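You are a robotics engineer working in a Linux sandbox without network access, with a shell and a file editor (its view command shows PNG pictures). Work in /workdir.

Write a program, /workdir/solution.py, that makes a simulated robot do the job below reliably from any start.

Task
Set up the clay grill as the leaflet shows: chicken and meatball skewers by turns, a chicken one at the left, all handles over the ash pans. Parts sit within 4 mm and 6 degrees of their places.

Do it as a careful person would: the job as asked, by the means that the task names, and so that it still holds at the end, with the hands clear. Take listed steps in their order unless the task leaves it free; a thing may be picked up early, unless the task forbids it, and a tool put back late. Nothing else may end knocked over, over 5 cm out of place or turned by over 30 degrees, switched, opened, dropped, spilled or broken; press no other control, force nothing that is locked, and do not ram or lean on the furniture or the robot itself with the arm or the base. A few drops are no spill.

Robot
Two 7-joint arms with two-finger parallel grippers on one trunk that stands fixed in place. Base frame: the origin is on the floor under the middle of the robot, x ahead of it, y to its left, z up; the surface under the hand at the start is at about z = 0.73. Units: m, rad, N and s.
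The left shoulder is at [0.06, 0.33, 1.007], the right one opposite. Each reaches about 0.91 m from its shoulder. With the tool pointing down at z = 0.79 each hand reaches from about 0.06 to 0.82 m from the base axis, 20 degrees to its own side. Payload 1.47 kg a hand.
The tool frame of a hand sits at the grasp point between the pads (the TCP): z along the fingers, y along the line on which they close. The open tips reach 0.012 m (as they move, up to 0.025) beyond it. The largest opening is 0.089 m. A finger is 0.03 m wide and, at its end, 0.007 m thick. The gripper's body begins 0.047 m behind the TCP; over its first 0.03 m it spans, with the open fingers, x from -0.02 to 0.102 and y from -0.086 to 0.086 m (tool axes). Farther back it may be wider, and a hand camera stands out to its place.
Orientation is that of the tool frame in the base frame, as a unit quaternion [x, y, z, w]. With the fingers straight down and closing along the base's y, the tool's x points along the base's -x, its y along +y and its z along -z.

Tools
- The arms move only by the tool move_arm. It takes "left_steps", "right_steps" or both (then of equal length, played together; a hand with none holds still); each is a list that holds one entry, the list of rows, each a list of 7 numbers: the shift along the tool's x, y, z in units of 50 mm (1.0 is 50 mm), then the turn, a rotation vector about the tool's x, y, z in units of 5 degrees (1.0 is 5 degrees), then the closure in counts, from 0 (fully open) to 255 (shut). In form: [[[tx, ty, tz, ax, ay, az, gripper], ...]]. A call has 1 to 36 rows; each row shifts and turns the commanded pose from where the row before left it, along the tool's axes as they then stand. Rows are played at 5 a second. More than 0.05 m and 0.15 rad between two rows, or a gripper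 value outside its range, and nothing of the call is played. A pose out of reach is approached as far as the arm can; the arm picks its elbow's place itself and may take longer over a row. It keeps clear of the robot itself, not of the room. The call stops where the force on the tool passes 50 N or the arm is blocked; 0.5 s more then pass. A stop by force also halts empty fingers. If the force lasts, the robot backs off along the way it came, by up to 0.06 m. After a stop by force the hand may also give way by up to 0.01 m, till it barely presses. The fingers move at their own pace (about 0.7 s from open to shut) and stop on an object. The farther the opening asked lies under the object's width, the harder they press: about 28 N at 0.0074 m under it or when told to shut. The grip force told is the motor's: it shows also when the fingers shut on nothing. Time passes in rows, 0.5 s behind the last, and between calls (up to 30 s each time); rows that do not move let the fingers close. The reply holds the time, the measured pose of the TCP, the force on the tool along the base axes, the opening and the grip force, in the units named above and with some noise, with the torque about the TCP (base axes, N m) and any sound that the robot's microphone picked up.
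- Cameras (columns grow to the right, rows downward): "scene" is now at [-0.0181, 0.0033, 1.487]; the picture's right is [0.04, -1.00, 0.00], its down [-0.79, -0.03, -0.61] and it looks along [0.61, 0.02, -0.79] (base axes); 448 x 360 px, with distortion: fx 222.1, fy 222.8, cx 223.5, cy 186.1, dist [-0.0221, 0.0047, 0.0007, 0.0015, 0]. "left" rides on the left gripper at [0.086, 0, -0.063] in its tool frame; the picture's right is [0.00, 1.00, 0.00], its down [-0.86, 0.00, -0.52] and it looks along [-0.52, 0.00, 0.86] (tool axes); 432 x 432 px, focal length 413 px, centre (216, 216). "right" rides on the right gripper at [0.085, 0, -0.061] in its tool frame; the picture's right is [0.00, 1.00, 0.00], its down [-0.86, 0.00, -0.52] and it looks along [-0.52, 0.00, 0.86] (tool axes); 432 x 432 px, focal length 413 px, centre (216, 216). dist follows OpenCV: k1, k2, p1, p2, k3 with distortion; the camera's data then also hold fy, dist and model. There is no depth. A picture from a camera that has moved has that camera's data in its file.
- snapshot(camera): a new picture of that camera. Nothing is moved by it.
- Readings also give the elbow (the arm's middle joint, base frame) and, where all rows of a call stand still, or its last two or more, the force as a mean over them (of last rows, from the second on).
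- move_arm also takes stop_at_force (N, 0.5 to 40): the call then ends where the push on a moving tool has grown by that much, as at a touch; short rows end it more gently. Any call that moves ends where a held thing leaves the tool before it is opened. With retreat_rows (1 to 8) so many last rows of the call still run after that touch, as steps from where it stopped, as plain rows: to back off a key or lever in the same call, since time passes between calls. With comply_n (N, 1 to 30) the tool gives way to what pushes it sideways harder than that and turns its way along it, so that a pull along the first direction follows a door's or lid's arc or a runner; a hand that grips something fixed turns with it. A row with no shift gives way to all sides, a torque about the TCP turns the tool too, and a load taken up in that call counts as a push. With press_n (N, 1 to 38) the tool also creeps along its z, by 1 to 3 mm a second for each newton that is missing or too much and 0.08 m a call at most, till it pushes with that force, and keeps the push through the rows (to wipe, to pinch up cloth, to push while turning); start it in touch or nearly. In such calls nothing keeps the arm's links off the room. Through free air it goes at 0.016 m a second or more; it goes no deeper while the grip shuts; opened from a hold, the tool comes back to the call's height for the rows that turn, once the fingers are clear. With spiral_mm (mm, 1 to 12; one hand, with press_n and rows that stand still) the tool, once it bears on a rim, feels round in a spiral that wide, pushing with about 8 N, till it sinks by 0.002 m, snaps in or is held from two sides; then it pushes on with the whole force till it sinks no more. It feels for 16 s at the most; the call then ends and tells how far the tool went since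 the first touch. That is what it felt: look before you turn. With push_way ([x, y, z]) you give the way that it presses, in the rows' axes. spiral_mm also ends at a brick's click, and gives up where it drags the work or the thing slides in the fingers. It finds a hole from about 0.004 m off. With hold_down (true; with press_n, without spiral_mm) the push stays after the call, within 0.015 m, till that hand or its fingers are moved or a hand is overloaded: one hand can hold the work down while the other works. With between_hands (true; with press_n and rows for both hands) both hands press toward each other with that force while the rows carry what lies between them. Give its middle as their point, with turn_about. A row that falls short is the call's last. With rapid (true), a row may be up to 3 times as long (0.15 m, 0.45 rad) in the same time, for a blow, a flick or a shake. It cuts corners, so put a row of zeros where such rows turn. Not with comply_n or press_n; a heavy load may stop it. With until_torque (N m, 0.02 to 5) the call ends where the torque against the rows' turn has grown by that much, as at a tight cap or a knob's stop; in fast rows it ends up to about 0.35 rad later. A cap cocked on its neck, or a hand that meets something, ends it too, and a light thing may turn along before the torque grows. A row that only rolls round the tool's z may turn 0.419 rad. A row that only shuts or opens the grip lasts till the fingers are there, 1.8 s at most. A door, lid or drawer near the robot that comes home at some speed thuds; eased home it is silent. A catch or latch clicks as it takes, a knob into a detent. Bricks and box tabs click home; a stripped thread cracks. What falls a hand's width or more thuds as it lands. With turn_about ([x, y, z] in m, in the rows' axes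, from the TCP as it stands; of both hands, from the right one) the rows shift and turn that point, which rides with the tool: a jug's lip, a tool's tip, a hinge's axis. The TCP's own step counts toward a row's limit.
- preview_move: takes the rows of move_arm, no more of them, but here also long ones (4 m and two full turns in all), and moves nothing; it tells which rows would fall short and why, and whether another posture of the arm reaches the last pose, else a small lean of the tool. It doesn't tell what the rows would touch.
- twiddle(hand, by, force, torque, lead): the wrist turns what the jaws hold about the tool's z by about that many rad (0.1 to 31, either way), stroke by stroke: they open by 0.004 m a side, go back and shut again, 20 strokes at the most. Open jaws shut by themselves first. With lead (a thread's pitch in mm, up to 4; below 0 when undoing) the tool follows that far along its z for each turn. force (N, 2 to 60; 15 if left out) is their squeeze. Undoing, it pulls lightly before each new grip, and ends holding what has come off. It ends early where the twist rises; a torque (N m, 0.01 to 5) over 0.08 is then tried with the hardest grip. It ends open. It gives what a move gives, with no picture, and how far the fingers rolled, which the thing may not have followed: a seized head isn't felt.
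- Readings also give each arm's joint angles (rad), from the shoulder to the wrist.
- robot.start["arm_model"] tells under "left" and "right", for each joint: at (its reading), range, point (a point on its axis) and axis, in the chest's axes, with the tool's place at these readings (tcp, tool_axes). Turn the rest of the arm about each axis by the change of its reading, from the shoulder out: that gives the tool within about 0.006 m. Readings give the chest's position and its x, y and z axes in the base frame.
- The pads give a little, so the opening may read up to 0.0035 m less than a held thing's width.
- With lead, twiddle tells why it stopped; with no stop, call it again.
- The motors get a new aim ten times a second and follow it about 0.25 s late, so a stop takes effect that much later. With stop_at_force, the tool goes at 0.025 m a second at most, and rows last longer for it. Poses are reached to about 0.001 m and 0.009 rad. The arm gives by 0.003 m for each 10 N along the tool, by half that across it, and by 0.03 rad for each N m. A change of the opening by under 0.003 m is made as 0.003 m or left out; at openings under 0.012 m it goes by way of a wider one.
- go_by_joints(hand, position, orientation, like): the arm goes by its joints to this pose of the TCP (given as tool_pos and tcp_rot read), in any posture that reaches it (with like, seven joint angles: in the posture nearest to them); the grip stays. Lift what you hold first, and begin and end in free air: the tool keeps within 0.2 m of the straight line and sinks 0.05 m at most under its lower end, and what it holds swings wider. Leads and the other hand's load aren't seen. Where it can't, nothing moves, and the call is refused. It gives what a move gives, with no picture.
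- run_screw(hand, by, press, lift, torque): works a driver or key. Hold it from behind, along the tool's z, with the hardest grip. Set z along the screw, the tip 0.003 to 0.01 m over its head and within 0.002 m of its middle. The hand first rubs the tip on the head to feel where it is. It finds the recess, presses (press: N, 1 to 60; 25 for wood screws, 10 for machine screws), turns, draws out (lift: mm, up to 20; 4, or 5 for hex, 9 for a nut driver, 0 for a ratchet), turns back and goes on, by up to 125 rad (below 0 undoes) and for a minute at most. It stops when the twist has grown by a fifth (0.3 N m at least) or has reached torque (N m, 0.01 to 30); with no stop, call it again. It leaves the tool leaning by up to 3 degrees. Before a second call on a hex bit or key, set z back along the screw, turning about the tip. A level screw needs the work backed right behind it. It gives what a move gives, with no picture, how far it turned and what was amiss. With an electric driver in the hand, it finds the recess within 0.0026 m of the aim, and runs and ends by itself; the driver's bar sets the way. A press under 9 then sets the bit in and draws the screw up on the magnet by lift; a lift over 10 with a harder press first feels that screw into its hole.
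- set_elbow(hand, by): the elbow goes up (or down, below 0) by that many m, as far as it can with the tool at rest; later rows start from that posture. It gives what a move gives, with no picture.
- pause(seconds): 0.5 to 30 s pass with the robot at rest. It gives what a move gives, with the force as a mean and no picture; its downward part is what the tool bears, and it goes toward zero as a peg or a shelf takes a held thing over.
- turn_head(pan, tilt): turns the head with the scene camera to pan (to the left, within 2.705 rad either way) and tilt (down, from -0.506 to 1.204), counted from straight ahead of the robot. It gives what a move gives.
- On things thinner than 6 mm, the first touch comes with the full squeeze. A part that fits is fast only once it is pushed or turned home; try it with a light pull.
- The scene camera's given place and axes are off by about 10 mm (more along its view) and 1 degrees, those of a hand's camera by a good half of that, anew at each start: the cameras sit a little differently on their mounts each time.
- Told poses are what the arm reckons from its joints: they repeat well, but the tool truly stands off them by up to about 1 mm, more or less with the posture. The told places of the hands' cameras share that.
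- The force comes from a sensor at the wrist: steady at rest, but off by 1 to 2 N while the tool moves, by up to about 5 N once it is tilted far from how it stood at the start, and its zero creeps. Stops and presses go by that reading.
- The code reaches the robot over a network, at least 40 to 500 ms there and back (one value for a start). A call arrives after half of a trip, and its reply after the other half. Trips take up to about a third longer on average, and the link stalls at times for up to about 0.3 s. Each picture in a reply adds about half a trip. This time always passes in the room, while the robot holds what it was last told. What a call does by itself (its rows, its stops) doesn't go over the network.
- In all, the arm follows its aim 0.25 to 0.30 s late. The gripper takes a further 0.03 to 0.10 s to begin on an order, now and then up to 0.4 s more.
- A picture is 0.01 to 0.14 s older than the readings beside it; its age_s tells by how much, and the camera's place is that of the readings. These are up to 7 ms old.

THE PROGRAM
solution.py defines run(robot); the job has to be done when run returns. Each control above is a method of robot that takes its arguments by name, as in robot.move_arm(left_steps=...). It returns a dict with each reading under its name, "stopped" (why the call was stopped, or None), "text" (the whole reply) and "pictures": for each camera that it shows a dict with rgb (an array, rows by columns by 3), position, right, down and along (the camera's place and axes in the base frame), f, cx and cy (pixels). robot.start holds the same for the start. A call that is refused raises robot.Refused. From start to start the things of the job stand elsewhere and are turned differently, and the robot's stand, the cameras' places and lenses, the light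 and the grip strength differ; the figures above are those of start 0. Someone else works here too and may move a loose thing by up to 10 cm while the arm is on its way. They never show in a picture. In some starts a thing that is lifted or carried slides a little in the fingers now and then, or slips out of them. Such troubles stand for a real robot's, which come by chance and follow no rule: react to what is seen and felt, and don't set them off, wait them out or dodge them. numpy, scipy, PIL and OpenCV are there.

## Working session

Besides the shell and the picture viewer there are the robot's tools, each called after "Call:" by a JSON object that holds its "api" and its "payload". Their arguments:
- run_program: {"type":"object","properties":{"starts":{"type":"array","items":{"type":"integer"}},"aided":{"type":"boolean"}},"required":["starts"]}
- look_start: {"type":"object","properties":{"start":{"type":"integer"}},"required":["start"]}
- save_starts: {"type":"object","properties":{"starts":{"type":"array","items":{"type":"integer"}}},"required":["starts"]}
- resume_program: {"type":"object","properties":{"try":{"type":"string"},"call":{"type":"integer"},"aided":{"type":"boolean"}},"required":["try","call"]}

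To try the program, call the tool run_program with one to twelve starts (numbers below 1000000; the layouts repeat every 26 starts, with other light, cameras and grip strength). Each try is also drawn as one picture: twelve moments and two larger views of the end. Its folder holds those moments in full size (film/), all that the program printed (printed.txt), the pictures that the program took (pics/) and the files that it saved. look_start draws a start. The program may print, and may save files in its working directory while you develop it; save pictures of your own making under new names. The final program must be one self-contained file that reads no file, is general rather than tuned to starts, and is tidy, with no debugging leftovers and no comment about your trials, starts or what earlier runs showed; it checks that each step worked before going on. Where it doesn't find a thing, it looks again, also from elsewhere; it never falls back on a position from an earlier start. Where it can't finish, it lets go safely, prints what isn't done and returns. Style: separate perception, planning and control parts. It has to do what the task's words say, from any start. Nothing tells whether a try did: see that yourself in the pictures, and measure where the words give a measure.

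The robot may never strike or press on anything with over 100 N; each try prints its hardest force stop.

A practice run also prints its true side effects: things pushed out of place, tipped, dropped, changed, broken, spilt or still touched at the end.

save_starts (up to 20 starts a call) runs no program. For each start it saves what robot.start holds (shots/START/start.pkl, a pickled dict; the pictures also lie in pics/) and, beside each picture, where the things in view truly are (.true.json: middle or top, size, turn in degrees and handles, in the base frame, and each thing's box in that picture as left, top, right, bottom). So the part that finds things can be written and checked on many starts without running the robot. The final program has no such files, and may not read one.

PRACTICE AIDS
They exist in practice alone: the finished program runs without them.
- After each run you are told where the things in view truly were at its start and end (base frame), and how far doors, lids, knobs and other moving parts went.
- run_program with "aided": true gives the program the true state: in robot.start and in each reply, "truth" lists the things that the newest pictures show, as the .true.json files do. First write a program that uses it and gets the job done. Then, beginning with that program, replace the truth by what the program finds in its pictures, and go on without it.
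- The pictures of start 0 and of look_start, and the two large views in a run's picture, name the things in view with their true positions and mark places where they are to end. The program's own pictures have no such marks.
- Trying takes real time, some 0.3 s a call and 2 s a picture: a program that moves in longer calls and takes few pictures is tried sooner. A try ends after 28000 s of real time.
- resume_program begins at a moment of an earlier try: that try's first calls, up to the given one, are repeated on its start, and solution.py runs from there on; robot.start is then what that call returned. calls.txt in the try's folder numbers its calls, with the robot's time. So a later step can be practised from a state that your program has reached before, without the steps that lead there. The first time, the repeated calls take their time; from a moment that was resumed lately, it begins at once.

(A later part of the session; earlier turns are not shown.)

Call:
{"api": "run_program", "payload": {"starts": [30,31,32,33,34,36,37,38], "aided": true}}

```text
start 30: the program ran to its end; ended at 907 s after 504 calls; force stops 0; side effects: none; picture: runs/014_start30/film.png
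truly, at the start (base frame, m): clay grill middle [0.622, 0.066, 0.787], turned -96.0 degrees; ash pan middle [0.703, 0.496, 0.742], turned -106.0 degrees; fire grate middle [0.901, 0.396, 0.74], turned -92.0 degrees; charcoal stick middle [0.801, 0.245, 0.744], turned -97.0 degrees; charcoal stick middle [0.766, 0.307, 0.744], turned -99.0 degrees; charcoal stick middle [0.743, 0.389, 0.744], turned -82.0 degrees; skewer rail middle [0.385, 0.078, 0.741], turned -116.0 degrees; ash pan middle [0.521, -0.419, 0.742], turned -79.0 degrees; fire grate middle [0.823, -0.366, 0.74], turned -87.0 degrees; charcoal stick middle [0.765, -0.104, 0.744], turned -91.0 degrees; charcoal stick middle [0.772, -0.212, 0.744], turned -89.0 degrees; charcoal stick middle [0.76, -0.266, 0.744], turned -90.0 degrees; skewer rail middle [0.493, -0.062, 0.741], turned -97.0 degrees; chicken skewer middle [0.614, 0.376, 0.748], turned -90.0 degrees; meatball skewer middle [0.631, -0.171, 0.748], turned -89.0 degrees; chicken skewer middle [0.614, 0.322, 0.748], turned -90.0 degrees
truly, at the end (base frame, m): clay grill middle [0.622, 0.066, 0.787], turned -96.0 degrees; ash pan middle [0.603, 0.136, 0.777], turned -95.0 degrees; fire grate middle [0.63, 0.133, 0.8], turned -96.0 degrees; charcoal stick middle [0.625, 0.092, 0.811], turned 84.0 degrees; charcoal stick middle [0.632, 0.173, 0.811], turned 84.0 degrees; charcoal stick middle [0.629, 0.133, 0.811], turned -95.0 degrees; skewer rail middle [0.576, 0.07, 0.846], turned -96.0 degrees; ash pan middle [0.59, 0.002, 0.777], turned -95.0 degrees; fire grate middle [0.615, -0.001, 0.8], turned -96.0 degrees; charcoal stick middle [0.62, 0.04, 0.811], turned -96.0 degrees; charcoal stick middle [0.612, -0.041, 0.811], turned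 84.0 degrees; charcoal stick middle [0.616, -0.002, 0.811], turned -96.0 degrees; skewer rail middle [0.668, 0.062, 0.846], turned -96.0 degrees; chicken skewer middle [0.617, 0.177, 0.85], turned -95.0 degrees; meatball skewer middle [0.597, -0.042, 0.85], turned -96.0 degrees; chicken skewer middle [0.609, 0.089, 0.85], turned -96.0 degrees
The grill is set up.
sim 907s calls 504 views 91 wall 1415s

start 31: the program ran to its end; ended at 1177 s after 533 calls; force stops 0; side effects: none; picture: runs/014_start31/film.png
truly, at the start (base frame, m): clay grill middle [0.6, 0.062, 0.787], turned -89.0 degrees; ash pan middle [0.649, 0.499, 0.742], turned -88.0 degrees; fire grate middle [0.825, 0.478, 0.74], turned -101.0 degrees; charcoal stick middle [0.847, 0.286, 0.744], turned -62.0 degrees; charcoal stick middle [0.767, 0.274, 0.744], turned -60.0 degrees; skewer rail middle [0.428, 0.215, 0.741], turned -69.0 degrees; ash pan middle [0.476, -0.379, 0.742], turned -103.0 degrees; fire grate middle [0.769, -0.417, 0.74], turned -89.0 degrees; charcoal stick middle [0.728, -0.085, 0.744], turned -96.0 degrees; charcoal stick middle [0.765, -0.179, 0.744], turned -58.0 degrees; charcoal stick middle [0.754, -0.248, 0.744], turned -69.0 degrees; skewer rail middle [0.402, -0.083, 0.741], turned -75.0 degrees; chicken skewer middle [0.617, 0.375, 0.748], turned -88.0 degrees; meatball skewer middle [0.612, -0.152, 0.748], turned -88.0 degrees; chicken skewer middle [0.62, 0.321, 0.748], turned -88.0 degrees; meatball skewer middle [0.614, -0.206, 0.748], turned -88.0 degrees
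truly, at the end (base frame, m): clay grill middle [0.6, 0.062, 0.787], turned -89.0 degrees; ash pan middle [0.573, 0.129, 0.777], turned -89.0 degrees; fire grate middle [0.599, 0.129, 0.8], turned -89.0 degrees; charcoal stick middle [0.6, 0.088, 0.811], turned 91.0 degrees; charcoal stick middle [0.599, 0.13, 0.811], turned 91.0 degrees; charcoal stick middle [0.598, 0.169, 0.811], turned 91.0 degrees; skewer rail middle [0.646, 0.063, 0.846], turned -89.0 degrees; ash pan middle [0.575, -0.005, 0.777], turned -89.0 degrees; fire grate middle [0.6, -0.005, 0.8], turned -89.0 degrees; charcoal stick middle [0.601, 0.035, 0.811], turned 91.0 degrees; charcoal stick middle [0.602, -0.045, 0.811], turned -89.0 degrees; charcoal stick middle [0.6, -0.005, 0.811], turned 91.0 degrees; skewer rail middle [0.554, 0.061, 0.846], turned -89.0 degrees; chicken skewer middle [0.584, 0.172, 0.85], turned -89.0 degrees; meatball skewer middle [0.586, -0.048, 0.85], turned -89.0 degrees; chicken skewer middle [0.585, 0.084, 0.85], turned -89.0 degrees
charcoal stick 2: it is not where it was
The grill is set up.
sim 1177s calls 533 views 96 wall 1741s

start 32: the program ran to its end; ended at 982 s after 449 calls; force stops 0; side effects: none; picture: runs/014_start32/film.png
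truly, at the start (base frame, m): clay grill middle [0.65, 0.05, 0.787], turned -90.0 degrees; ash pan middle [0.571, 0.519, 0.742], turned -57.0 degrees; fire grate middle [0.78, 0.518, 0.74], turned -61.0 degrees; charcoal stick middle [0.767, 0.24, 0.744], turned -85.0 degrees; charcoal stick middle [0.761, 0.296, 0.744], turned -86.0 degrees; charcoal stick middle [0.761, 0.377, 0.744], turned -89.0 degrees; skewer rail middle [0.396, 0.089, 0.741], turned -69.0 degrees; ash pan middle [0.506, -0.406, 0.742], turned -67.0 degrees; fire grate middle [0.749, -0.43, 0.74], turned -83.0 degrees; charcoal stick middle [0.846, -0.103, 0.744], turned -93.0 degrees; charcoal stick middle [0.825, -0.166, 0.744], turned -118.0 degrees; charcoal stick middle [0.776, -0.289, 0.744], turned -98.0 degrees; skewer rail middle [0.479, -0.15, 0.741], turned -91.0 degrees; chicken skewer middle [0.617, 0.373, 0.748], turned -86.0 degrees; meatball skewer middle [0.627, -0.166, 0.748], turned -96.0 degrees; chicken skewer middle [0.621, 0.319, 0.748], turned -86.0 degrees
truly, at the end (base frame, m): clay grill middle [0.65, 0.05, 0.787], turned -90.0 degrees; ash pan middle [0.624, 0.117, 0.777], turned -90.0 degrees; fire grate middle [0.651, 0.117, 0.8], turned -90.0 degrees; charcoal stick middle [0.65, 0.077, 0.811], turned -90.0 degrees; charcoal stick middle [0.65, 0.157, 0.811], turned -91.0 degrees; charcoal stick middle [0.65, 0.116, 0.811], turned 90.0 degrees; skewer rail middle [0.604, 0.051, 0.846], turned -90.0 degrees; ash pan middle [0.624, -0.017, 0.777], turned -90.0 degrees; fire grate middle [0.65, -0.017, 0.8], turned -90.0 degrees; charcoal stick middle [0.65, 0.023, 0.811], turned 90.0 degrees; charcoal stick middle [0.649, -0.057, 0.811], turned 90.0 degrees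; charcoal stick middle [0.649, -0.018, 0.811], turned -90.0 degrees; skewer rail middle [0.696, 0.049, 0.846], turned -90.0 degrees; chicken skewer middle [0.635, 0.16, 0.85], turned -90.0 degrees; meatball skewer middle [0.635, -0.06, 0.85], turned -90.0 degrees; chicken skewer middle [0.635, 0.071, 0.85], turned -91.0 degrees
right ash pan: it is not where it was
right fire grate: it slipped out of the fingers
front rail: it slipped out of the fingers
The grill is set up.
sim 982s calls 449 views 85 wall 1390s

start 33: the program ran to its end; ended at 810 s after 420 calls; force stops 0; side effects: none; picture: runs/014_start33/film.png
truly, at the start (base frame, m): clay grill middle [0.652, 0.048, 0.787], turned -89.0 degrees; ash pan middle [0.544, 0.523, 0.742], turned -89.0 degrees; fire grate middle [0.743, 0.493, 0.74], turned -85.0 degrees; charcoal stick middle [0.751, 0.244, 0.744], turned -89.0 degrees; charcoal stick middle [0.764, 0.312, 0.744], turned -83.0 degrees; charcoal stick middle [0.753, 0.395, 0.744], turned -94.0 degrees; skewer rail middle [0.414, 0.161, 0.741], turned -110.0 degrees; ash pan middle [0.467, -0.38, 0.742], turned -105.0 degrees; fire grate middle [0.808, -0.392, 0.74], turned -93.0 degrees; charcoal stick middle [0.775, -0.129, 0.744], turned -105.0 degrees; charcoal stick middle [0.862, -0.159, 0.744], turned -127.0 degrees; charcoal stick middle [0.84, -0.243, 0.744], turned -115.0 degrees; skewer rail middle [0.458, -0.148, 0.741], turned -90.0 degrees; chicken skewer middle [0.603, 0.361, 0.748], turned -93.0 degrees; meatball skewer middle [0.617, -0.159, 0.748], turned -89.0 degrees; chicken skewer middle [0.6, 0.307, 0.748], turned -93.0 degrees
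truly, at the end (base frame, m): clay grill middle [0.652, 0.048, 0.787], turned -89.0 degrees; ash pan middle [0.625, 0.116, 0.777], turned -89.0 degrees; fire grate middle [0.652, 0.115, 0.8], turned -89.0 degrees; charcoal stick middle [0.651, 0.075, 0.811], turned 91.0 degrees; charcoal stick middle [0.651, 0.154, 0.811], turned -89.0 degrees; charcoal stick middle [0.651, 0.115, 0.811], turned 90.0 degrees; skewer rail middle [0.606, 0.048, 0.846], turned -89.0 degrees; ash pan middle [0.627, -0.019, 0.777], turned -89.0 degrees; fire grate middle [0.653, -0.019, 0.8], turned -89.0 degrees; charcoal stick middle [0.652, 0.022, 0.811], turned -89.0 degrees; charcoal stick middle [0.653, -0.059, 0.811], turned 91.0 degrees; charcoal stick middle [0.652, -0.02, 0.811], turned 91.0 degrees; skewer rail middle [0.698, 0.049, 0.846], turned -89.0 degrees; chicken skewer middle [0.635, 0.157, 0.85], turned -89.0 degrees; meatball skewer middle [0.637, -0.062, 0.85], turned -89.0 degrees; chicken skewer middle [0.636, 0.069, 0.85], turned -89.0 degrees
The grill is set up.
sim 810s calls 420 views 76 wall 1257s

start 34: the program ran to its end; ended at 817 s after 479 calls; force stops 0; side effects: none; picture: runs/014_start34/film.png
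truly, at the start (base frame, m): clay grill middle [0.604, 0.059, 0.787], turned -85.0 degrees; ash pan middle [0.579, 0.513, 0.742], turned -60.0 degrees; fire grate middle [0.869, 0.425, 0.74], turned -73.0 degrees; charcoal stick middle [0.741, 0.181, 0.744], turned -103.0 degrees; charcoal stick middle [0.835, 0.234, 0.744], turned -70.0 degrees; charcoal stick middle [0.744, 0.288, 0.744], turned -95.0 degrees; skewer rail middle [0.386, 0.098, 0.741], turned -71.0 degrees; ash pan middle [0.553, -0.403, 0.742], turned -123.0 degrees; fire grate middle [0.764, -0.386, 0.74], turned -80.0 degrees; charcoal stick middle [0.8, -0.03, 0.744], turned -63.0 degrees; charcoal stick middle [0.8, -0.212, 0.744], turned -103.0 degrees; charcoal stick middle [0.767, -0.268, 0.744], turned -91.0 degrees; skewer rail middle [0.47, -0.129, 0.741], turned -90.0 degrees; chicken skewer middle [0.603, 0.385, 0.748], turned -92.0 degrees; meatball skewer middle [0.627, -0.155, 0.748], turned -90.0 degrees; chicken skewer middle [0.601, 0.331, 0.748], turned -92.0 degrees
truly, at the end (base frame, m): clay grill middle [0.604, 0.06, 0.787], turned -85.0 degrees; ash pan middle [0.573, 0.124, 0.777], turned -85.0 degrees; fire grate middle [0.599, 0.126, 0.8], turned -85.0 degrees; charcoal stick middle [0.601, 0.086, 0.811], turned 95.0 degrees; charcoal stick middle [0.594, 0.167, 0.811], turned 95.0 degrees; charcoal stick middle [0.599, 0.126, 0.811], turned 95.0 degrees; skewer rail middle [0.559, 0.056, 0.846], turned -85.0 degrees; ash pan middle [0.585, -0.008, 0.777], turned -85.0 degrees; fire grate middle [0.612, -0.006, 0.8], turned -85.0 degrees; charcoal stick middle [0.606, 0.032, 0.811], turned 95.0 degrees; charcoal stick middle [0.614, -0.047, 0.811], turned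 96.0 degrees; charcoal stick middle [0.611, -0.007, 0.811], turned -85.0 degrees; skewer rail middle [0.651, 0.064, 0.846], turned -85.0 degrees; chicken skewer middle [0.579, 0.168, 0.85], turned -85.0 degrees; meatball skewer middle [0.599, -0.052, 0.85], turned -85.0 degrees; chicken skewer middle [0.587, 0.081, 0.85], turned -85.0 degrees
right ash pan: it is not where it was
charcoal stick 2: it does not go in
The grill is set up.
sim 817s calls 479 views 86 wall 1312s

start 36: the program ran to its end; ended at 696 s after 379 calls; force stops 0; side effects: none; picture: runs/014_start36/film.png
truly, at the start (base frame, m): clay grill middle [0.63, 0.051, 0.787], turned -90.0 degrees; ash pan middle [0.656, 0.523, 0.742], turned -84.0 degrees; fire grate middle [0.826, 0.466, 0.74], turned -83.0 degrees; charcoal stick middle [0.756, 0.307, 0.744], turned -98.0 degrees; charcoal stick middle [0.769, 0.362, 0.744], turned -98.0 degrees; skewer rail middle [0.402, 0.168, 0.741], turned -78.0 degrees; ash pan middle [0.539, -0.413, 0.742], turned -116.0 degrees; fire grate middle [0.81, -0.408, 0.74], turned -68.0 degrees; charcoal stick middle [0.798, -0.14, 0.744], turned -60.0 degrees; charcoal stick middle [0.896, -0.122, 0.744], turned -92.0 degrees; charcoal stick middle [0.77, -0.265, 0.744], turned -104.0 degrees; skewer rail middle [0.523, -0.095, 0.741], turned -91.0 degrees; chicken skewer middle [0.61, 0.384, 0.748], turned -86.0 degrees; meatball skewer middle [0.632, -0.177, 0.748], turned -91.0 degrees; chicken skewer middle [0.614, 0.33, 0.748], turned -86.0 degrees; meatball skewer middle [0.632, -0.231, 0.748], turned -91.0 degrees
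truly, at the end (base frame, m): clay grill middle [0.63, 0.051, 0.787], turned -90.0 degrees; ash pan middle [0.604, 0.118, 0.777], turned -90.0 degrees; fire grate middle [0.631, 0.118, 0.8], turned -90.0 degrees; charcoal stick middle [0.63, 0.079, 0.811], turned 90.0 degrees; charcoal stick middle [0.63, 0.158, 0.811], turned 90.0 degrees; charcoal stick middle [0.63, 0.119, 0.811], turned 90.0 degrees; skewer rail middle [0.402, 0.168, 0.741], turned -78.0 degrees; ash pan middle [0.603, -0.015, 0.777], turned -90.0 degrees; fire grate middle [0.631, -0.015, 0.8], turned -90.0 degrees; charcoal stick middle [0.629, -0.056, 0.811], turned 90.0 degrees; charcoal stick middle [0.63, 0.024, 0.811], turned 90.0 degrees; skewer rail middle [0.567, 0.036, 0.851], turned -57.0 degrees; chicken skewer middle [0.61, 0.384, 0.748], turned -86.0 degrees; meatball skewer middle [0.632, -0.177, 0.748], turned -91.0 degrees; chicken skewer middle [0.614, 0.33, 0.748], turned -86.0 degrees; meatball skewer middle [0.632, -0.231, 0.748], turned -91.0 degrees
right ash pan: it is not where it was
rear rail: it slipped out of the fingers
Stopped: one skewer rail is not to be found.
Not done: rear rail, front rail, chicken skewer in notch 1, chicken skewer in notch 3, chicken skewer in notch 5, meatball skewer in notch 2, meatball skewer in notch 4, meatball skewer in notch 6.
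sim 696s calls 379 views 79 wall 1022s

start 37: the program ran to its end; ended at 672 s after 387 calls; force stops 0; side effects: none; picture: runs/014_start37/film.png
truly, at the start (base frame, m): clay grill middle [0.649, 0.05, 0.787], turned -85.0 degrees; ash pan middle [0.57, 0.519, 0.742], turned -60.0 degrees; fire grate middle [0.782, 0.506, 0.74], turned -64.0 degrees; charcoal stick middle [0.76, 0.24, 0.744], turned -90.0 degrees; charcoal stick middle [0.766, 0.309, 0.744], turned -86.0 degrees; charcoal stick middle [0.771, 0.379, 0.744], turned -107.0 degrees; skewer rail middle [0.435, 0.112, 0.741], turned -80.0 degrees; ash pan middle [0.546, -0.408, 0.742], turned -77.0 degrees; fire grate middle [0.895, -0.266, 0.74], turned -61.0 degrees; charcoal stick middle [0.749, -0.149, 0.744], turned -95.0 degrees; charcoal stick middle [0.769, -0.211, 0.744], turned -94.0 degrees; charcoal stick middle [0.748, -0.277, 0.744], turned -111.0 degrees; skewer rail middle [0.49, -0.11, 0.741], turned -90.0 degrees; chicken skewer middle [0.618, 0.376, 0.748], turned -97.0 degrees; meatball skewer middle [0.61, -0.161, 0.748], turned -93.0 degrees; chicken skewer middle [0.612, 0.322, 0.748], turned -97.0 degrees
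truly, at the end (base frame, m): clay grill middle [0.649, 0.05, 0.787], turned -85.0 degrees; ash pan middle [0.618, 0.115, 0.777], turned -85.0 degrees; fire grate middle [0.644, 0.117, 0.8], turned -85.0 degrees; charcoal stick middle [0.647, 0.077, 0.811], turned 95.0 degrees; charcoal stick middle [0.64, 0.158, 0.811], turned -84.0 degrees; charcoal stick middle [0.643, 0.117, 0.811], turned 95.0 degrees; skewer rail middle [0.603, 0.047, 0.846], turned -85.0 degrees; ash pan middle [0.63, -0.018, 0.777], turned -85.0 degrees; fire grate middle [0.655, -0.016, 0.8], turned -85.0 degrees; charcoal stick middle [0.652, 0.024, 0.811], turned -85.0 degrees; charcoal stick middle [0.659, -0.057, 0.811], turned 95.0 degrees; charcoal stick middle [0.654, -0.017, 0.811], turned -85.0 degrees; skewer rail middle [0.695, 0.054, 0.846], turned -85.0 degrees; chicken skewer middle [0.624, 0.159, 0.85], turned -85.0 degrees; meatball skewer middle [0.643, -0.06, 0.85], turned -85.0 degrees; chicken skewer middle [0.632, 0.072, 0.85], turned -85.0 degrees
The grill is set up.
sim 672s calls 387 views 74 wall 1027s

start 38: the program ran to its end; ended at 811 s after 423 calls; force stops 0; side effects: none; picture: runs/014_start38/film.png
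truly, at the start (base frame, m): clay grill middle [0.616, 0.04, 0.787], turned -92.0 degrees; ash pan middle [0.623, 0.523, 0.742], turned -112.0 degrees; fire grate middle [0.874, 0.438, 0.74], turned -70.0 degrees; charcoal stick middle [0.763, 0.234, 0.744], turned -107.0 degrees; charcoal stick middle [0.764, 0.313, 0.744], turned -78.0 degrees; charcoal stick middle [0.763, 0.369, 0.744], turned -87.0 degrees; skewer rail middle [0.421, 0.143, 0.741], turned -105.0 degrees; ash pan middle [0.612, -0.407, 0.742], turned -76.0 degrees; fire grate middle [0.871, -0.296, 0.74], turned -91.0 degrees; charcoal stick middle [0.756, -0.095, 0.744], turned -124.0 degrees; charcoal stick middle [0.864, -0.157, 0.744], turned -108.0 degrees; charcoal stick middle [0.749, -0.289, 0.744], turned -64.0 degrees; skewer rail middle [0.49, -0.11, 0.741], turned -90.0 degrees; chicken skewer middle [0.623, 0.368, 0.748], turned -88.0 degrees; meatball skewer middle [0.603, -0.169, 0.748], turned -86.0 degrees; chicken skewer middle [0.625, 0.314, 0.748], turned -88.0 degrees
truly, at the end (base frame, m): clay grill middle [0.616, 0.04, 0.787], turned -92.0 degrees; ash pan middle [0.594, 0.108, 0.777], turned -92.0 degrees; fire grate middle [0.62, 0.107, 0.8], turned -92.0 degrees; charcoal stick middle [0.617, 0.067, 0.811], turned -92.0 degrees; charcoal stick middle [0.621, 0.148, 0.811], turned -93.0 degrees; charcoal stick middle [0.619, 0.107, 0.811], turned 88.0 degrees; skewer rail middle [0.57, 0.042, 0.846], turned -92.0 degrees; ash pan middle [0.588, -0.025, 0.777], turned -92.0 degrees; fire grate middle [0.613, -0.027, 0.8], turned -92.0 degrees; charcoal stick middle [0.615, 0.013, 0.811], turned -93.0 degrees; charcoal stick middle [0.612, -0.067, 0.811], turned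 88.0 degrees; charcoal stick middle [0.614, -0.027, 0.811], turned 88.0 degrees; skewer rail middle [0.663, 0.039, 0.846], turned -92.0 degrees; chicken skewer middle [0.606, 0.15, 0.85], turned -92.0 degrees; meatball skewer middle [0.596, -0.07, 0.85], turned -93.0 degrees; chicken skewer middle [0.602, 0.063, 0.85], turned -92.0 degrees
The grill is set up.
sim 811s calls 423 views 78 wall 1193s
```

```bash
cd /workdir/dev; python3 ev.py 014_start{30,31,32,33,34,37,38} | cut -c1-200; grep -A24 "INSTALL rear rail" ../runs/014_start36/log.txt | grep -v "fit grill" | cut -c1-250 | tail -17; for r in 011_start{0,1,2,3} 012_start{4,5,6,7,8,9} 013_start{26,27,29} 014_start{30,31,32,33,34,36,37,38}; do grep -B1 "left the tool" ../runs/$r/log.txt | grep -o -E "n=[0-9]+ .*p=\[[^]]*\]|in row [0-9]+" | tr '\n' ' ' | sed "s/^/$r /"; echo; done | grep n=
```

```text
014_start30 n=15 grill moved [-0.   0.   0.8] | ash  2.2(-1,1,-2) | fire 1.6(2,0,0) | char 1.4(1,-1,0) | skew 0.5(0,0,0) | chic 2.9(-2,0,-2) | meat 2.5(-1,0,-2)
014_start31 n=15 grill moved [ 0.   0.  -0.7] | ash  2.3(-2,0,-2) | fire 1.0(-1,0,0) | char 1.0(0,1,0) | skew 0.3(0,0,0) | chic 2.5(-1,0,-2) | meat 2.9(-2,0,-2)
014_start32 n=15 grill moved [0.  0.  0.2] | ash  2.4(-2,0,-2) | fire 0.7(1,0,0) | char 1.2(-1,-1,0) | skew 0.8(0,1,0) | chic 2.8(-1,-1,-2) | meat 2.5(-1,0,-2)
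014_start33 n=15 grill moved [0.  0.  0.4] | ash  2.6(-1,1,-2) | fire 1.1(1,0,0) | char 1.5(1,-1,0) | skew 0.7(0,1,0) | chic 3.0(-2,-1,-2) | meat 3.6(-3,0,-2)
014_start34 n=15 grill moved [0.1 1.  0.6] | ash  2.0(0,1,-2) | fire 2.2(2,1,0) | char 1.5(0,-1,0) | skew 1.2(1,0,0) | chic 2.8(-1,0,-2) | meat 2.8(-1,-1,-2)
014_start37 n=15 grill moved [ 0.  -0.   0.6] | ash  2.0(0,1,-2) | fire 1.0(1,0,0) | char 1.2(1,1,0) | skew 1.1(0,1,0) | chic 3.0(-1,1,-2) | meat 3.1(-2,1,-2)
014_start38 n=15 grill moved [ 0.  -0.  -0.2] | ash  2.1(-1,1,-2) | fire 1.3(1,0,0) | char 1.0(1,1,0) | skew 1.4(1,1,0) | chic 2.6(-1,0,-2) | meat 2.9(-2,-1,-2)
[295  553.6]   FOUND [('skewer rail', array([522.6, -95.0, 730.0, 0.0, 0.0, -1.1]))] dropped ['skewer rail']
[295  553.6]   plan 0.5s [522.6 -95.0 730.0 0.0 0.0 -1.1] ('right', 'direct', 'cost 6.5 w 12 open 28', array([521.7, -139.0, 767.5, -0.0, -0.0, 88.9]), array([675.2, 6.4, 872.2, -0.0, -0.0, 89.7]))
[295  553.6]   PICK [521.7 -139.0 767.5 -0.0 -0.0 88.9]
[296  559.3]     mv r n=17  p=[523.2 -138.3 812.6] F=[0.2, -0.1, -0.1] M=[0.02, 0.04, 0.0] w=27.6/0.2 
[298  560.4]   view 56 r [523.0 -138.1 812.3 0.1 -0.4 89.0] aimerr [0.1 0.1 -0.1] J 0.12 0.33 0.28 2.11 -0.14 0.71 -1.06
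[298  560.4]   fit skewer rail v56 match=0.93/0.91/200 step=[0.3 0.1 0.0 0.0 0.0 -0.0] at=[522.9 -94.9 730.0 0.0 0.0 -1.2]
[299  561.5]     mv r n=1  p=[521.7 -139.0 799.8] F=[-0.3, -0.1, -0.2] M=[0.03, -0.04, 0.01] w=27.6/0.1 
[300  563.8]     mv r n=8 stop5 p=[521.4 -139.1 767.7] F=[0.3, 0.3, 0.1] M=[-0.04, 0.06, 0.01] w=27.6/0.0 
[300  563.8]       felt  [-0.6 -0.2 0.2] [0.2 0.3 -0.3] F [0.3 0.3 0.1]
[301  564.9]     mv r n=1  p=[521.3 -139.1 768.0] F=[0.0, 0.2, 0.5] M=[0.11, 0.02, 0.08] w=12.0/27.8 
[302  566.8]     mv r n=6  p=[522.3 -139.1 811.8] F=[0.1, 0.1, -3.1] M=[-0.22, 0.06, 0.02] w=12.0/27.5 
[302  566.8]   PUT [675.4 50.4 834.7 0.0 0.0 -0.3]
[303  571.1]     mv r n=20  p=[615.5 6.2 901.1] F=[0.1, 0.6, 0.0] M=[-0.08, 0.03, 0.01] w=0.0/22.6 STOP in row 17 (right hand): the held thing left the tool; the commanded pose is now the measured one
[303  571.1] PRINT rear rail: it slipped out of the fingers
[304  575.4]     mv r n=18  p=[508.0 48.3 1027.6] F=[-1.9, -2.5, -0.7] M=[0.25, -0.26, 0.28] w=88.8/0.0 
[306  576.5]   view 57 r [507.9 48.5 1027.4 -0.3 -48.1 -0.3] aimerr [-0.0 0.0 0.0] J 0.77 0.05 0.09 2.05 -1.04 0.72 1.57
[306  576.5]   fit skewer rail v57 match=0.50/0.19/457 step=[-2.5 2.0 -6.1 0.3 -0.0 0.1] at=[673.2 52.7 828.6 0.3 -0.0 -0.2]
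012_start5 n=1  p=[841.5 282.8 762.8] n=6  p=[841.2 282.0 806.1] in row 6 n=11  p=[774.2 390.0 800.2] in row 6 n=5  p=[692.3 480.8 895.7] in row 5 
012_start6 n=1  p=[506.2 478.3 761.5] n=6  p=[506.0 478.4 806.3] in row 6 
012_start9 n=1  p=[742.7 -232.8 768.7] n=6  p=[742.8 -233.6 812.2] in row 6 
013_start26 n=1  p=[492.2 -416.9 760.5] n=6  p=[491.5 -416.6 805.1] in row 6 
013_start27 n=4  p=[714.3 -390.5 790.4] in row 4 
013_start29 n=27  p=[875.9 410.6 932.2] in row 6 
014_start32 n=21  p=[719.0 -321.5 900.4] in row 10 n=1  p=[395.4 88.7 767.8] n=6  p=[395.2 88.9 808.4] in row 5 
014_start36 n=20  p=[615.5 6.2 901.1] in row 17 
```

```bash
cd /workdir; ls; ls dev src; wc -l src/*.py
```

```text
dev
pics
runs
shots
solution.py
src
start0
tmp
dev:
build.py
cal0.pkl
col.py
crop.py
ds.py
ev.py
ls.py
m1.py
m2.py
m3.py
m4.py
m5.py
m6.py
meas.py
mont.py
mv.py
probe_base.py
rp.py
sol.py
t1.py
t10.py
t11.py
t12.py
t13.py
t14.py
t15.py
t16.py
t17.py
t2.py
t3.py
t4.py
t5.py
t6.py
t7.py
t8.py
t9.py
trace.py
world0.pkl
world1.pkl
world10.pkl
world3.pkl
world5.pkl
world6.pkl
world8.pkl
x1.py
x2.py
x3.py
x4.py

src:
a_geometry.py
b_shapes.py
c_perception.py
d_planning.py
e_control.py
f_scout.py
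g_job.py
  147 src/a_geometry.py
  157 src/b_shapes.py
  315 src/c_perception.py
  365 src/d_planning.py
  144 src/e_control.py
  184 src/f_scout.py
  248 src/g_job.py
 1560 total
```

```bash
cd /workdir; cat src/a_geometry.py src/b_shapes.py
```

```text
"""Sets up a clay grill with two arms, in the order of its leaflet.

Parts of this file: geometry, shapes, perception, planning, control and the job itself.
Lengths are in mm, angles in degrees and poses are 4 x 4 matrices; only the class Arm and the
class Camera deal with the robot's own units.
"""
from dataclasses import dataclass, replace
from functools import cached_property, lru_cache
from itertools import combinations, islice, product

import cv2
import numpy as np
from scipy.optimize import least_squares
from scipy.spatial import ConvexHull
from scipy.spatial.transform import Rotation

# ------------------------------------------------------------------------------------------------
# Geometry
# ------------------------------------------------------------------------------------------------

inv = np.linalg.inv
norm = np.linalg.norm
UP = np.array([0.0, 0.0, 1.0])


def pose_of(step):
    """The pose (or poses) that a shift and a rotation vector, six numbers in all, lead to."""
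    step = np.asarray(step, float)
    pose = np.tile(np.eye(4), step.shape[:-1] + (1, 1))
    pose[..., :3, :3] = Rotation.from_rotvec(step[..., 3:], degrees=True).as_matrix()
    pose[..., :3, 3] = step[..., :3]
    return pose


def step_of(pose):
    """The reverse of pose_of."""
    return np.r_[pose[:3, 3], Rotation.from_matrix(pose[:3, :3]).as_rotvec(degrees=True)]


def shift(x=0.0, y=0.0, z=0.0):
    return pose_of([x, y, z, 0, 0, 0])


def turn(x=0.0, y=0.0, z=0.0):
    return pose_of([0, 0, 0, x, y, z])


def carry(pose, points):
    return points @ pose[:3, :3].T + pose[:3, 3]


def yaw_of(pose):
    return np.degrees(np.arctan2(pose[1, 0], pose[0, 0]))


def between(start, end, share):
    """The pose at that share of the straight way from start to end."""
    return start @ pose_of(step_of(inv(start) @ end) * share)


def box(xs, ys, zs):
    """The corners of a box; a single number stands for the range from minus to plus that."""
    spans = [(-span, span) if np.isscalar(span) else span for span in (xs, ys, zs)]
    return np.array(list(product(*spans)), float)


def mirrored(*bodies):
    """The bodies and their mirror images across the plane y = 0."""
    return [body * [1, side, 1] for body in bodies for side in (1, -1)]


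def hull_planes(corners):
    planes = ConvexHull(corners).equations
    return planes[np.unique(planes.round(4) + 0.0, axis=0, return_index=True)[1]]


def hull_edges(corners, spacing):
    """Points along the edges of a convex body, and the edges' directions there."""
    planes = hull_planes(corners)
    on_plane = np.abs(corners @ planes[:, :3].T + planes[:, 3]) < 1e-3
    points, directions = [], []
    for i, j in combinations(range(len(corners)), 2):
        if (on_plane[i] & on_plane[j]).sum() >= 2:
            edge = corners[j] - corners[i]
            count = int(np.ceil(norm(edge) / spacing))
            points += [corners[i] + edge * (k + 0.5) / count for k in range(count)]
            directions += [edge / norm(edge)] * count
    return np.array(points), np.array(directions)


class Solid:
    """A union of convex bodies, each given by its corners."""

    def __init__(self, bodies, spacing=4.0):
        self.bodies, self.spacing = bodies, spacing
        planes = [hull_planes(body) for body in bodies]
        most = max(map(len, planes))
        self.planes = np.array([np.resize(p, (most, 4)) for p in planes])
        self.corners = np.vstack(bodies)
        self.low, self.high = self.corners.min(0), self.corners.max(0)

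    @cached_property
    def edges(self):
        return [np.vstack(rows) for rows in zip(*(hull_edges(body, self.spacing) for body in self.bodies))]

    @cached_property
    def frame_points(self):
        return np.vstack([self.corners, self.edges[0]])

    @cached_property
    def inner_points(self):
        return np.vstack([body.mean(0) + share * (body - body.mean(0)) for body in self.bodies for share in (0, 0.4, 0.8)])

    def _heights(self, points):
        return self.planes[..., :3] @ points.T + self.planes[..., 3:]

    def distance(self, points):
        """How far each point is at least from the solid; below zero inside it."""
        return self._heights(points).max(1).min(0)

    def gap_to(self, points, limit):
        """The least distance of the points from the solid, up to that limit."""
        near = ((points > self.low - limit) & (points < self.high + limit)).all(1)
        return min(limit, self.distance(points[near]).min()) if near.any() else limit

    def hides(self, points, eye, swell):
        """Which points the solid, swollen by that much, hides from the eye."""
        start = self._heights(points) - swell
        rate = self._heights(eye[None]) - swell - start
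        crossing = -start / np.where(np.abs(rate) < 1e-9, 1e-9, rate)
        enters = np.where(rate < 0, crossing, 0).max(1).clip(0)
        leaves = np.where(rate >= 0, crossing, 1).min(1).clip(None, 1)
        return (enters < leaves).any(0)

    def creases(self):
        """The edge points and directions that are not buried in the union or flush with it."""
        points, directions = self.edges
        first = np.cross(directions, [0.31, 0.53, 0.79])
        first /= norm(first, axis=1, keepdims=True)
        second = np.cross(directions, first)
        angles = np.linspace(0, 2 * np.pi, 24, endpoint=False)
        filled = np.mean([self.distance(points + 0.2 * (np.cos(a) * first + np.sin(a) * second)) < 0
                          for a in angles], axis=0)
        real = (np.abs(filled - 0.5) > 0.06) & (filled < 0.9)
        return points[real], directions[real]


# ------------------------------------------------------------------------------------------------
# Shapes. Each has its origin on the table as it lies, x away from the robot and z up.
# ------------------------------------------------------------------------------------------------

TABLE_Z = 730.0
HALF_TURN = (np.eye(4), turn(z=180))


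class Shape:
    """What a kind of thing looks like.

    bodies have sharp edges, lumps have none. marks are (colour, weight, xs, ys): rectangles of
    its top view, at the given height, that do or do not show that colour. alike holds the turns
    that leave it as it was. A facing thing has its front toward the robot.
    """

    def __init__(self, name, bodies, marks, height, spacing, lumps=(), alike=HALF_TURN[:1], facing=False):
        self.name, self.marks, self.height, self.alike = name, marks, height, alike
        self.yaw_span = 120 if facing else 360 / len(alike)
        self.solid = Solid([*bodies, *lumps], spacing)
        self.points, self.directions = Solid(bodies, spacing).creases()
        self.middle = (self.solid.low + self.solid.high) / 2
        self.radius = norm(self.solid.high - self.middle)


def patch(colour, xs, ys, margin=9):
    """Marks for a rectangle of one colour with something else all round it."""
    (x0, y0, _), (x1, y1, _) = box(xs, ys, 0)[[0, -1]]
    around = [((x0 - margin, x0 - 1), ys), ((x1 + 1, x1 + margin), ys),
              (xs, (y0 - margin, y0 - 1)), (xs, (y1 + 1, y1 + margin))]
    return [(colour, 1, xs, ys)] + [(colour, -0.25, *side) for side in around]


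def grill_shape():
    bodies = [box(75, 150, (25, 36)), box((53, 75), 150, (36, 115)), box((-75, -53), 150, (56, 115)),
              box((-75, 53), 26, (36, 56)), box(53, 26, (56, 60)), box(53, 6, (60, 74)),
              box((-75.3, -75), 44.5, (75, 100))]
    bodies += mirrored(box((-75, 53), (108, 150), (36, 56)), box(53, (108, 150), (56, 60)),
                       box(53, (128, 150), (60, 105)), box(39.1, (128, 141), (105, 115)),
                       box(53, (141, 150), (105, 115)), box((-76, -75), (131.4, 151), (0, 102)))
    rim = [((-75, -53), 150), ((53, 75), 150), (53, (-150, -128)), (53, (128, 150))]
    marks = [("wood", 0.25, *side) for side in rim] + [("wood", -0.5, 50, 125)]
    marks += [("wood", -0.25, xs, 150) for xs in ((-90, -78), (78, 90))]
    return Shape("grill", bodies, marks, 115, 5.0, lumps=[box(75, 150, (0, 25))], facing=True)


def pan_shape():
    walls = (3, 18.7)
    nose = np.vstack([box([118.5], 39.7, (0, 18.7)), box([126], 36.7, (2.5, 16))])
    bodies = [box((0, 118.5), 39.7, (0, 3)), box((0, 3.2), 37, walls), box((115.5, 118.5), 37, walls),
              *mirrored(box((0, 118.5), (37, 39.7), walls)), nose,
              box((-2.5, 0), 45, (0, 24.5)), box((-25, -2.5), 7.8, (4.6, 21.2))]
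    marks = patch("steel", (-3, 126), 40) + [("knob", 0.3, (-25, -5), 7), ("knob", -0.3, (128, 148), 7)]
    return Shape("ash pan", bodies, marks, 14, 3.0)


def grate_shape():
    bars = [(11.7, 28.5), (34.7, 45.7), (51.9, 59.5)]
    bodies = [box((-51.5, -40), 59.5, (0, 6)), box((40, 51.5), 59.5, (0, 6)), box(40, 5.5, (0, 6))]
    bodies += mirrored(*(box(40, ys, (0, 6)) for ys in bars), box(45, (17.5, 22.5), (6, 20)))
    return Shape("fire grate", bodies, patch("black", 51.5, 59.5), 6, 3.0, alike=HALF_TURN)


def coal_shape():
    ring = [(16.5 * np.cos(a), 14.3 + 16.5 * np.sin(a)) for a in np.radians(range(0, 360, 60))]
    prism = np.array([(x, y, z) for x in (-25.7, 25.7) for y, z in ring])
    return Shape("charcoal stick", [prism], patch("black", 26, 17), 18, 2.0, alike=HALF_TURN)


NOTCHES = (110, 66, 22, -22, -66, -110)


def rail_shape():
    feet = [140, *(y + side * 3.55 for y in NOTCHES for side in (1, -1)), -140]
    tops = [135.3, *(y + side * 7.85 for y in NOTCHES for side in (1, -1)), -135.3]
    teeth = [np.vstack([box(6, feet[i:i + 2], [14]), box(6, tops[i:i + 2], [22])]) for i in range(0, 14, 2)]
    marks = [("steel", 1, 5, 138)] + [("steel", -0.5, xs, 138) for xs in ((-18, -10), (10, 18))]
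    marks += [("steel", -0.15, 6, ys) for ys in ((-155, -143), (143, 155))]
    return Shape("skewer rail", [box(6, 140, (0, 14)), *teeth], marks, 18, 3.0, alike=HALF_TURN)


SKEWER_AXIS = 8.6


def skewer_shape(name, marks):
    heights = (SKEWER_AXIS - 2, SKEWER_AXIS + 2)
    bodies = [box((-99.6, -70), 4.9, heights), box((-70, 70), 2.05, heights)]
    return Shape(name, bodies, marks, 20, 1.5, lumps=[box(37, 12, (0, 20))])


def leaflet_shape():
    wedge = np.array([(x, y, z) for y in (-210, 210) for x, z in ((0, 0), (185, 0), (148, 257))], float)
    marks = [("steel", 1, (2, 30), 205), ("steel", -0.6, (-20, -4), 205)]
    marks += [("steel", -0.2, (2, 30), ys) for ys in ((-240, -220), (220, 240))]
    return Shape("leaflet", [wedge], marks, 10, 6.0, facing=True)


def carton_shape():
    marks = [("tan", 1, (3, 50), (-180, 0)), ("tan", -0.5, (-25, -4), (-180, 0)), ("tan", -0.5, (3, 50), (8, 30))]
    return Shape("carton", [box((0, 120), (-220, 0), (0, 142))], marks, 0, 6.0, facing=True)


GRILL, PAN, GRATE, COAL, RAIL = grill_shape(), pan_shape(), grate_shape(), coal_shape(), rail_shape()
LEAFLET, CARTON = leaflet_shape(), carton_shape()
BOARD = Shape("board", [box(85, 81.5, (0, 8))], patch("tan", 85, 81), 8, 5.0, alike=HALF_TURN)
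MEATBALLS = skewer_shape("meatball skewer", patch("meat", 34, 10))
CHICKEN = skewer_shape("chicken skewer", [("leek", 0.5, (9, 19), 10), ("leek", 0.5, (-19, -9), 10),
                                          ("leek", -0.2, 4, 8), ("leek", -0.2, (25, 35), 8),
                                          ("leek", -0.2, (-35, -25), 8), ("wood", -0.3, 36, 9),
                                          ("leek", -0.3, 30, (15, 24)), ("leek", -0.3, 30, (-24, -15))])
SKEWERS = (CHICKEN, MEATBALLS)

FULL_OPENING = 88.8


def fingertip(opening):
    """How far the fingertips reach beyond the grasp point; the fingers swing on links."""
    return np.sqrt(55 ** 2 - (opening / 2 - 9) ** 2) - 29.9


def finger_bodies(opening):
    half, tip = opening / 2, fingertip(opening)
    pivot = box(14, (half, half + 17), (tip - 52, tip - 42))
    knuckle = box(7, (half + 28, half + 47 + (FULL_OPENING - opening) / 18), (tip - 82, tip - 71))
    return mirrored(box(15.5, (half, half + 7), (tip - 42, tip)), box(9, (half, half + 14), (tip - 42, tip - 9)),
                    np.vstack([pivot, knuckle]))


@lru_cache(maxsize=None)
def hand_solid(opening):
    """The hand with its camera and flange, in the tool frame and a little larger than it is."""
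    def ring(xs, y, z, corner):
        return np.vstack([box(xs, y - corner, [z]), box((xs[0] + corner, xs[1] - corner), y, [z])])

    palm = np.vstack([ring((-22, 31), 46, -45, 6), ring((-25, 33), 55.5, -56, 7), ring((-39, 39), 55, -150, 14)])
    lens = carry(shift(86, 0, -63) @ turn(y=-31), box(16, 16, (-28, 5)))
    stalk = np.vstack([box((80, 100), 6, [-88]), box((30, 44), 6, [-135])])
    flange = np.vstack([ring((-46, 46), 46, z, 22) for z in (-150, -290)])
    return Solid([*finger_bodies(opening), palm, box((-58.5, -30), 22, (-121, -80.5)), lens, stalk, flange])


@dataclass(eq=False)
class Thing:
    """Something on the table; seat is set once a part is in its place."""
    shape: Shape
    pose: np.ndarray
    seat: object = None

    @property
    def middle(self):
        return carry(self.pose, self.shape.middle)

    @property
    def top(self):
        return carry(self.pose, self.shape.solid.corners)[:, 2].max()
```

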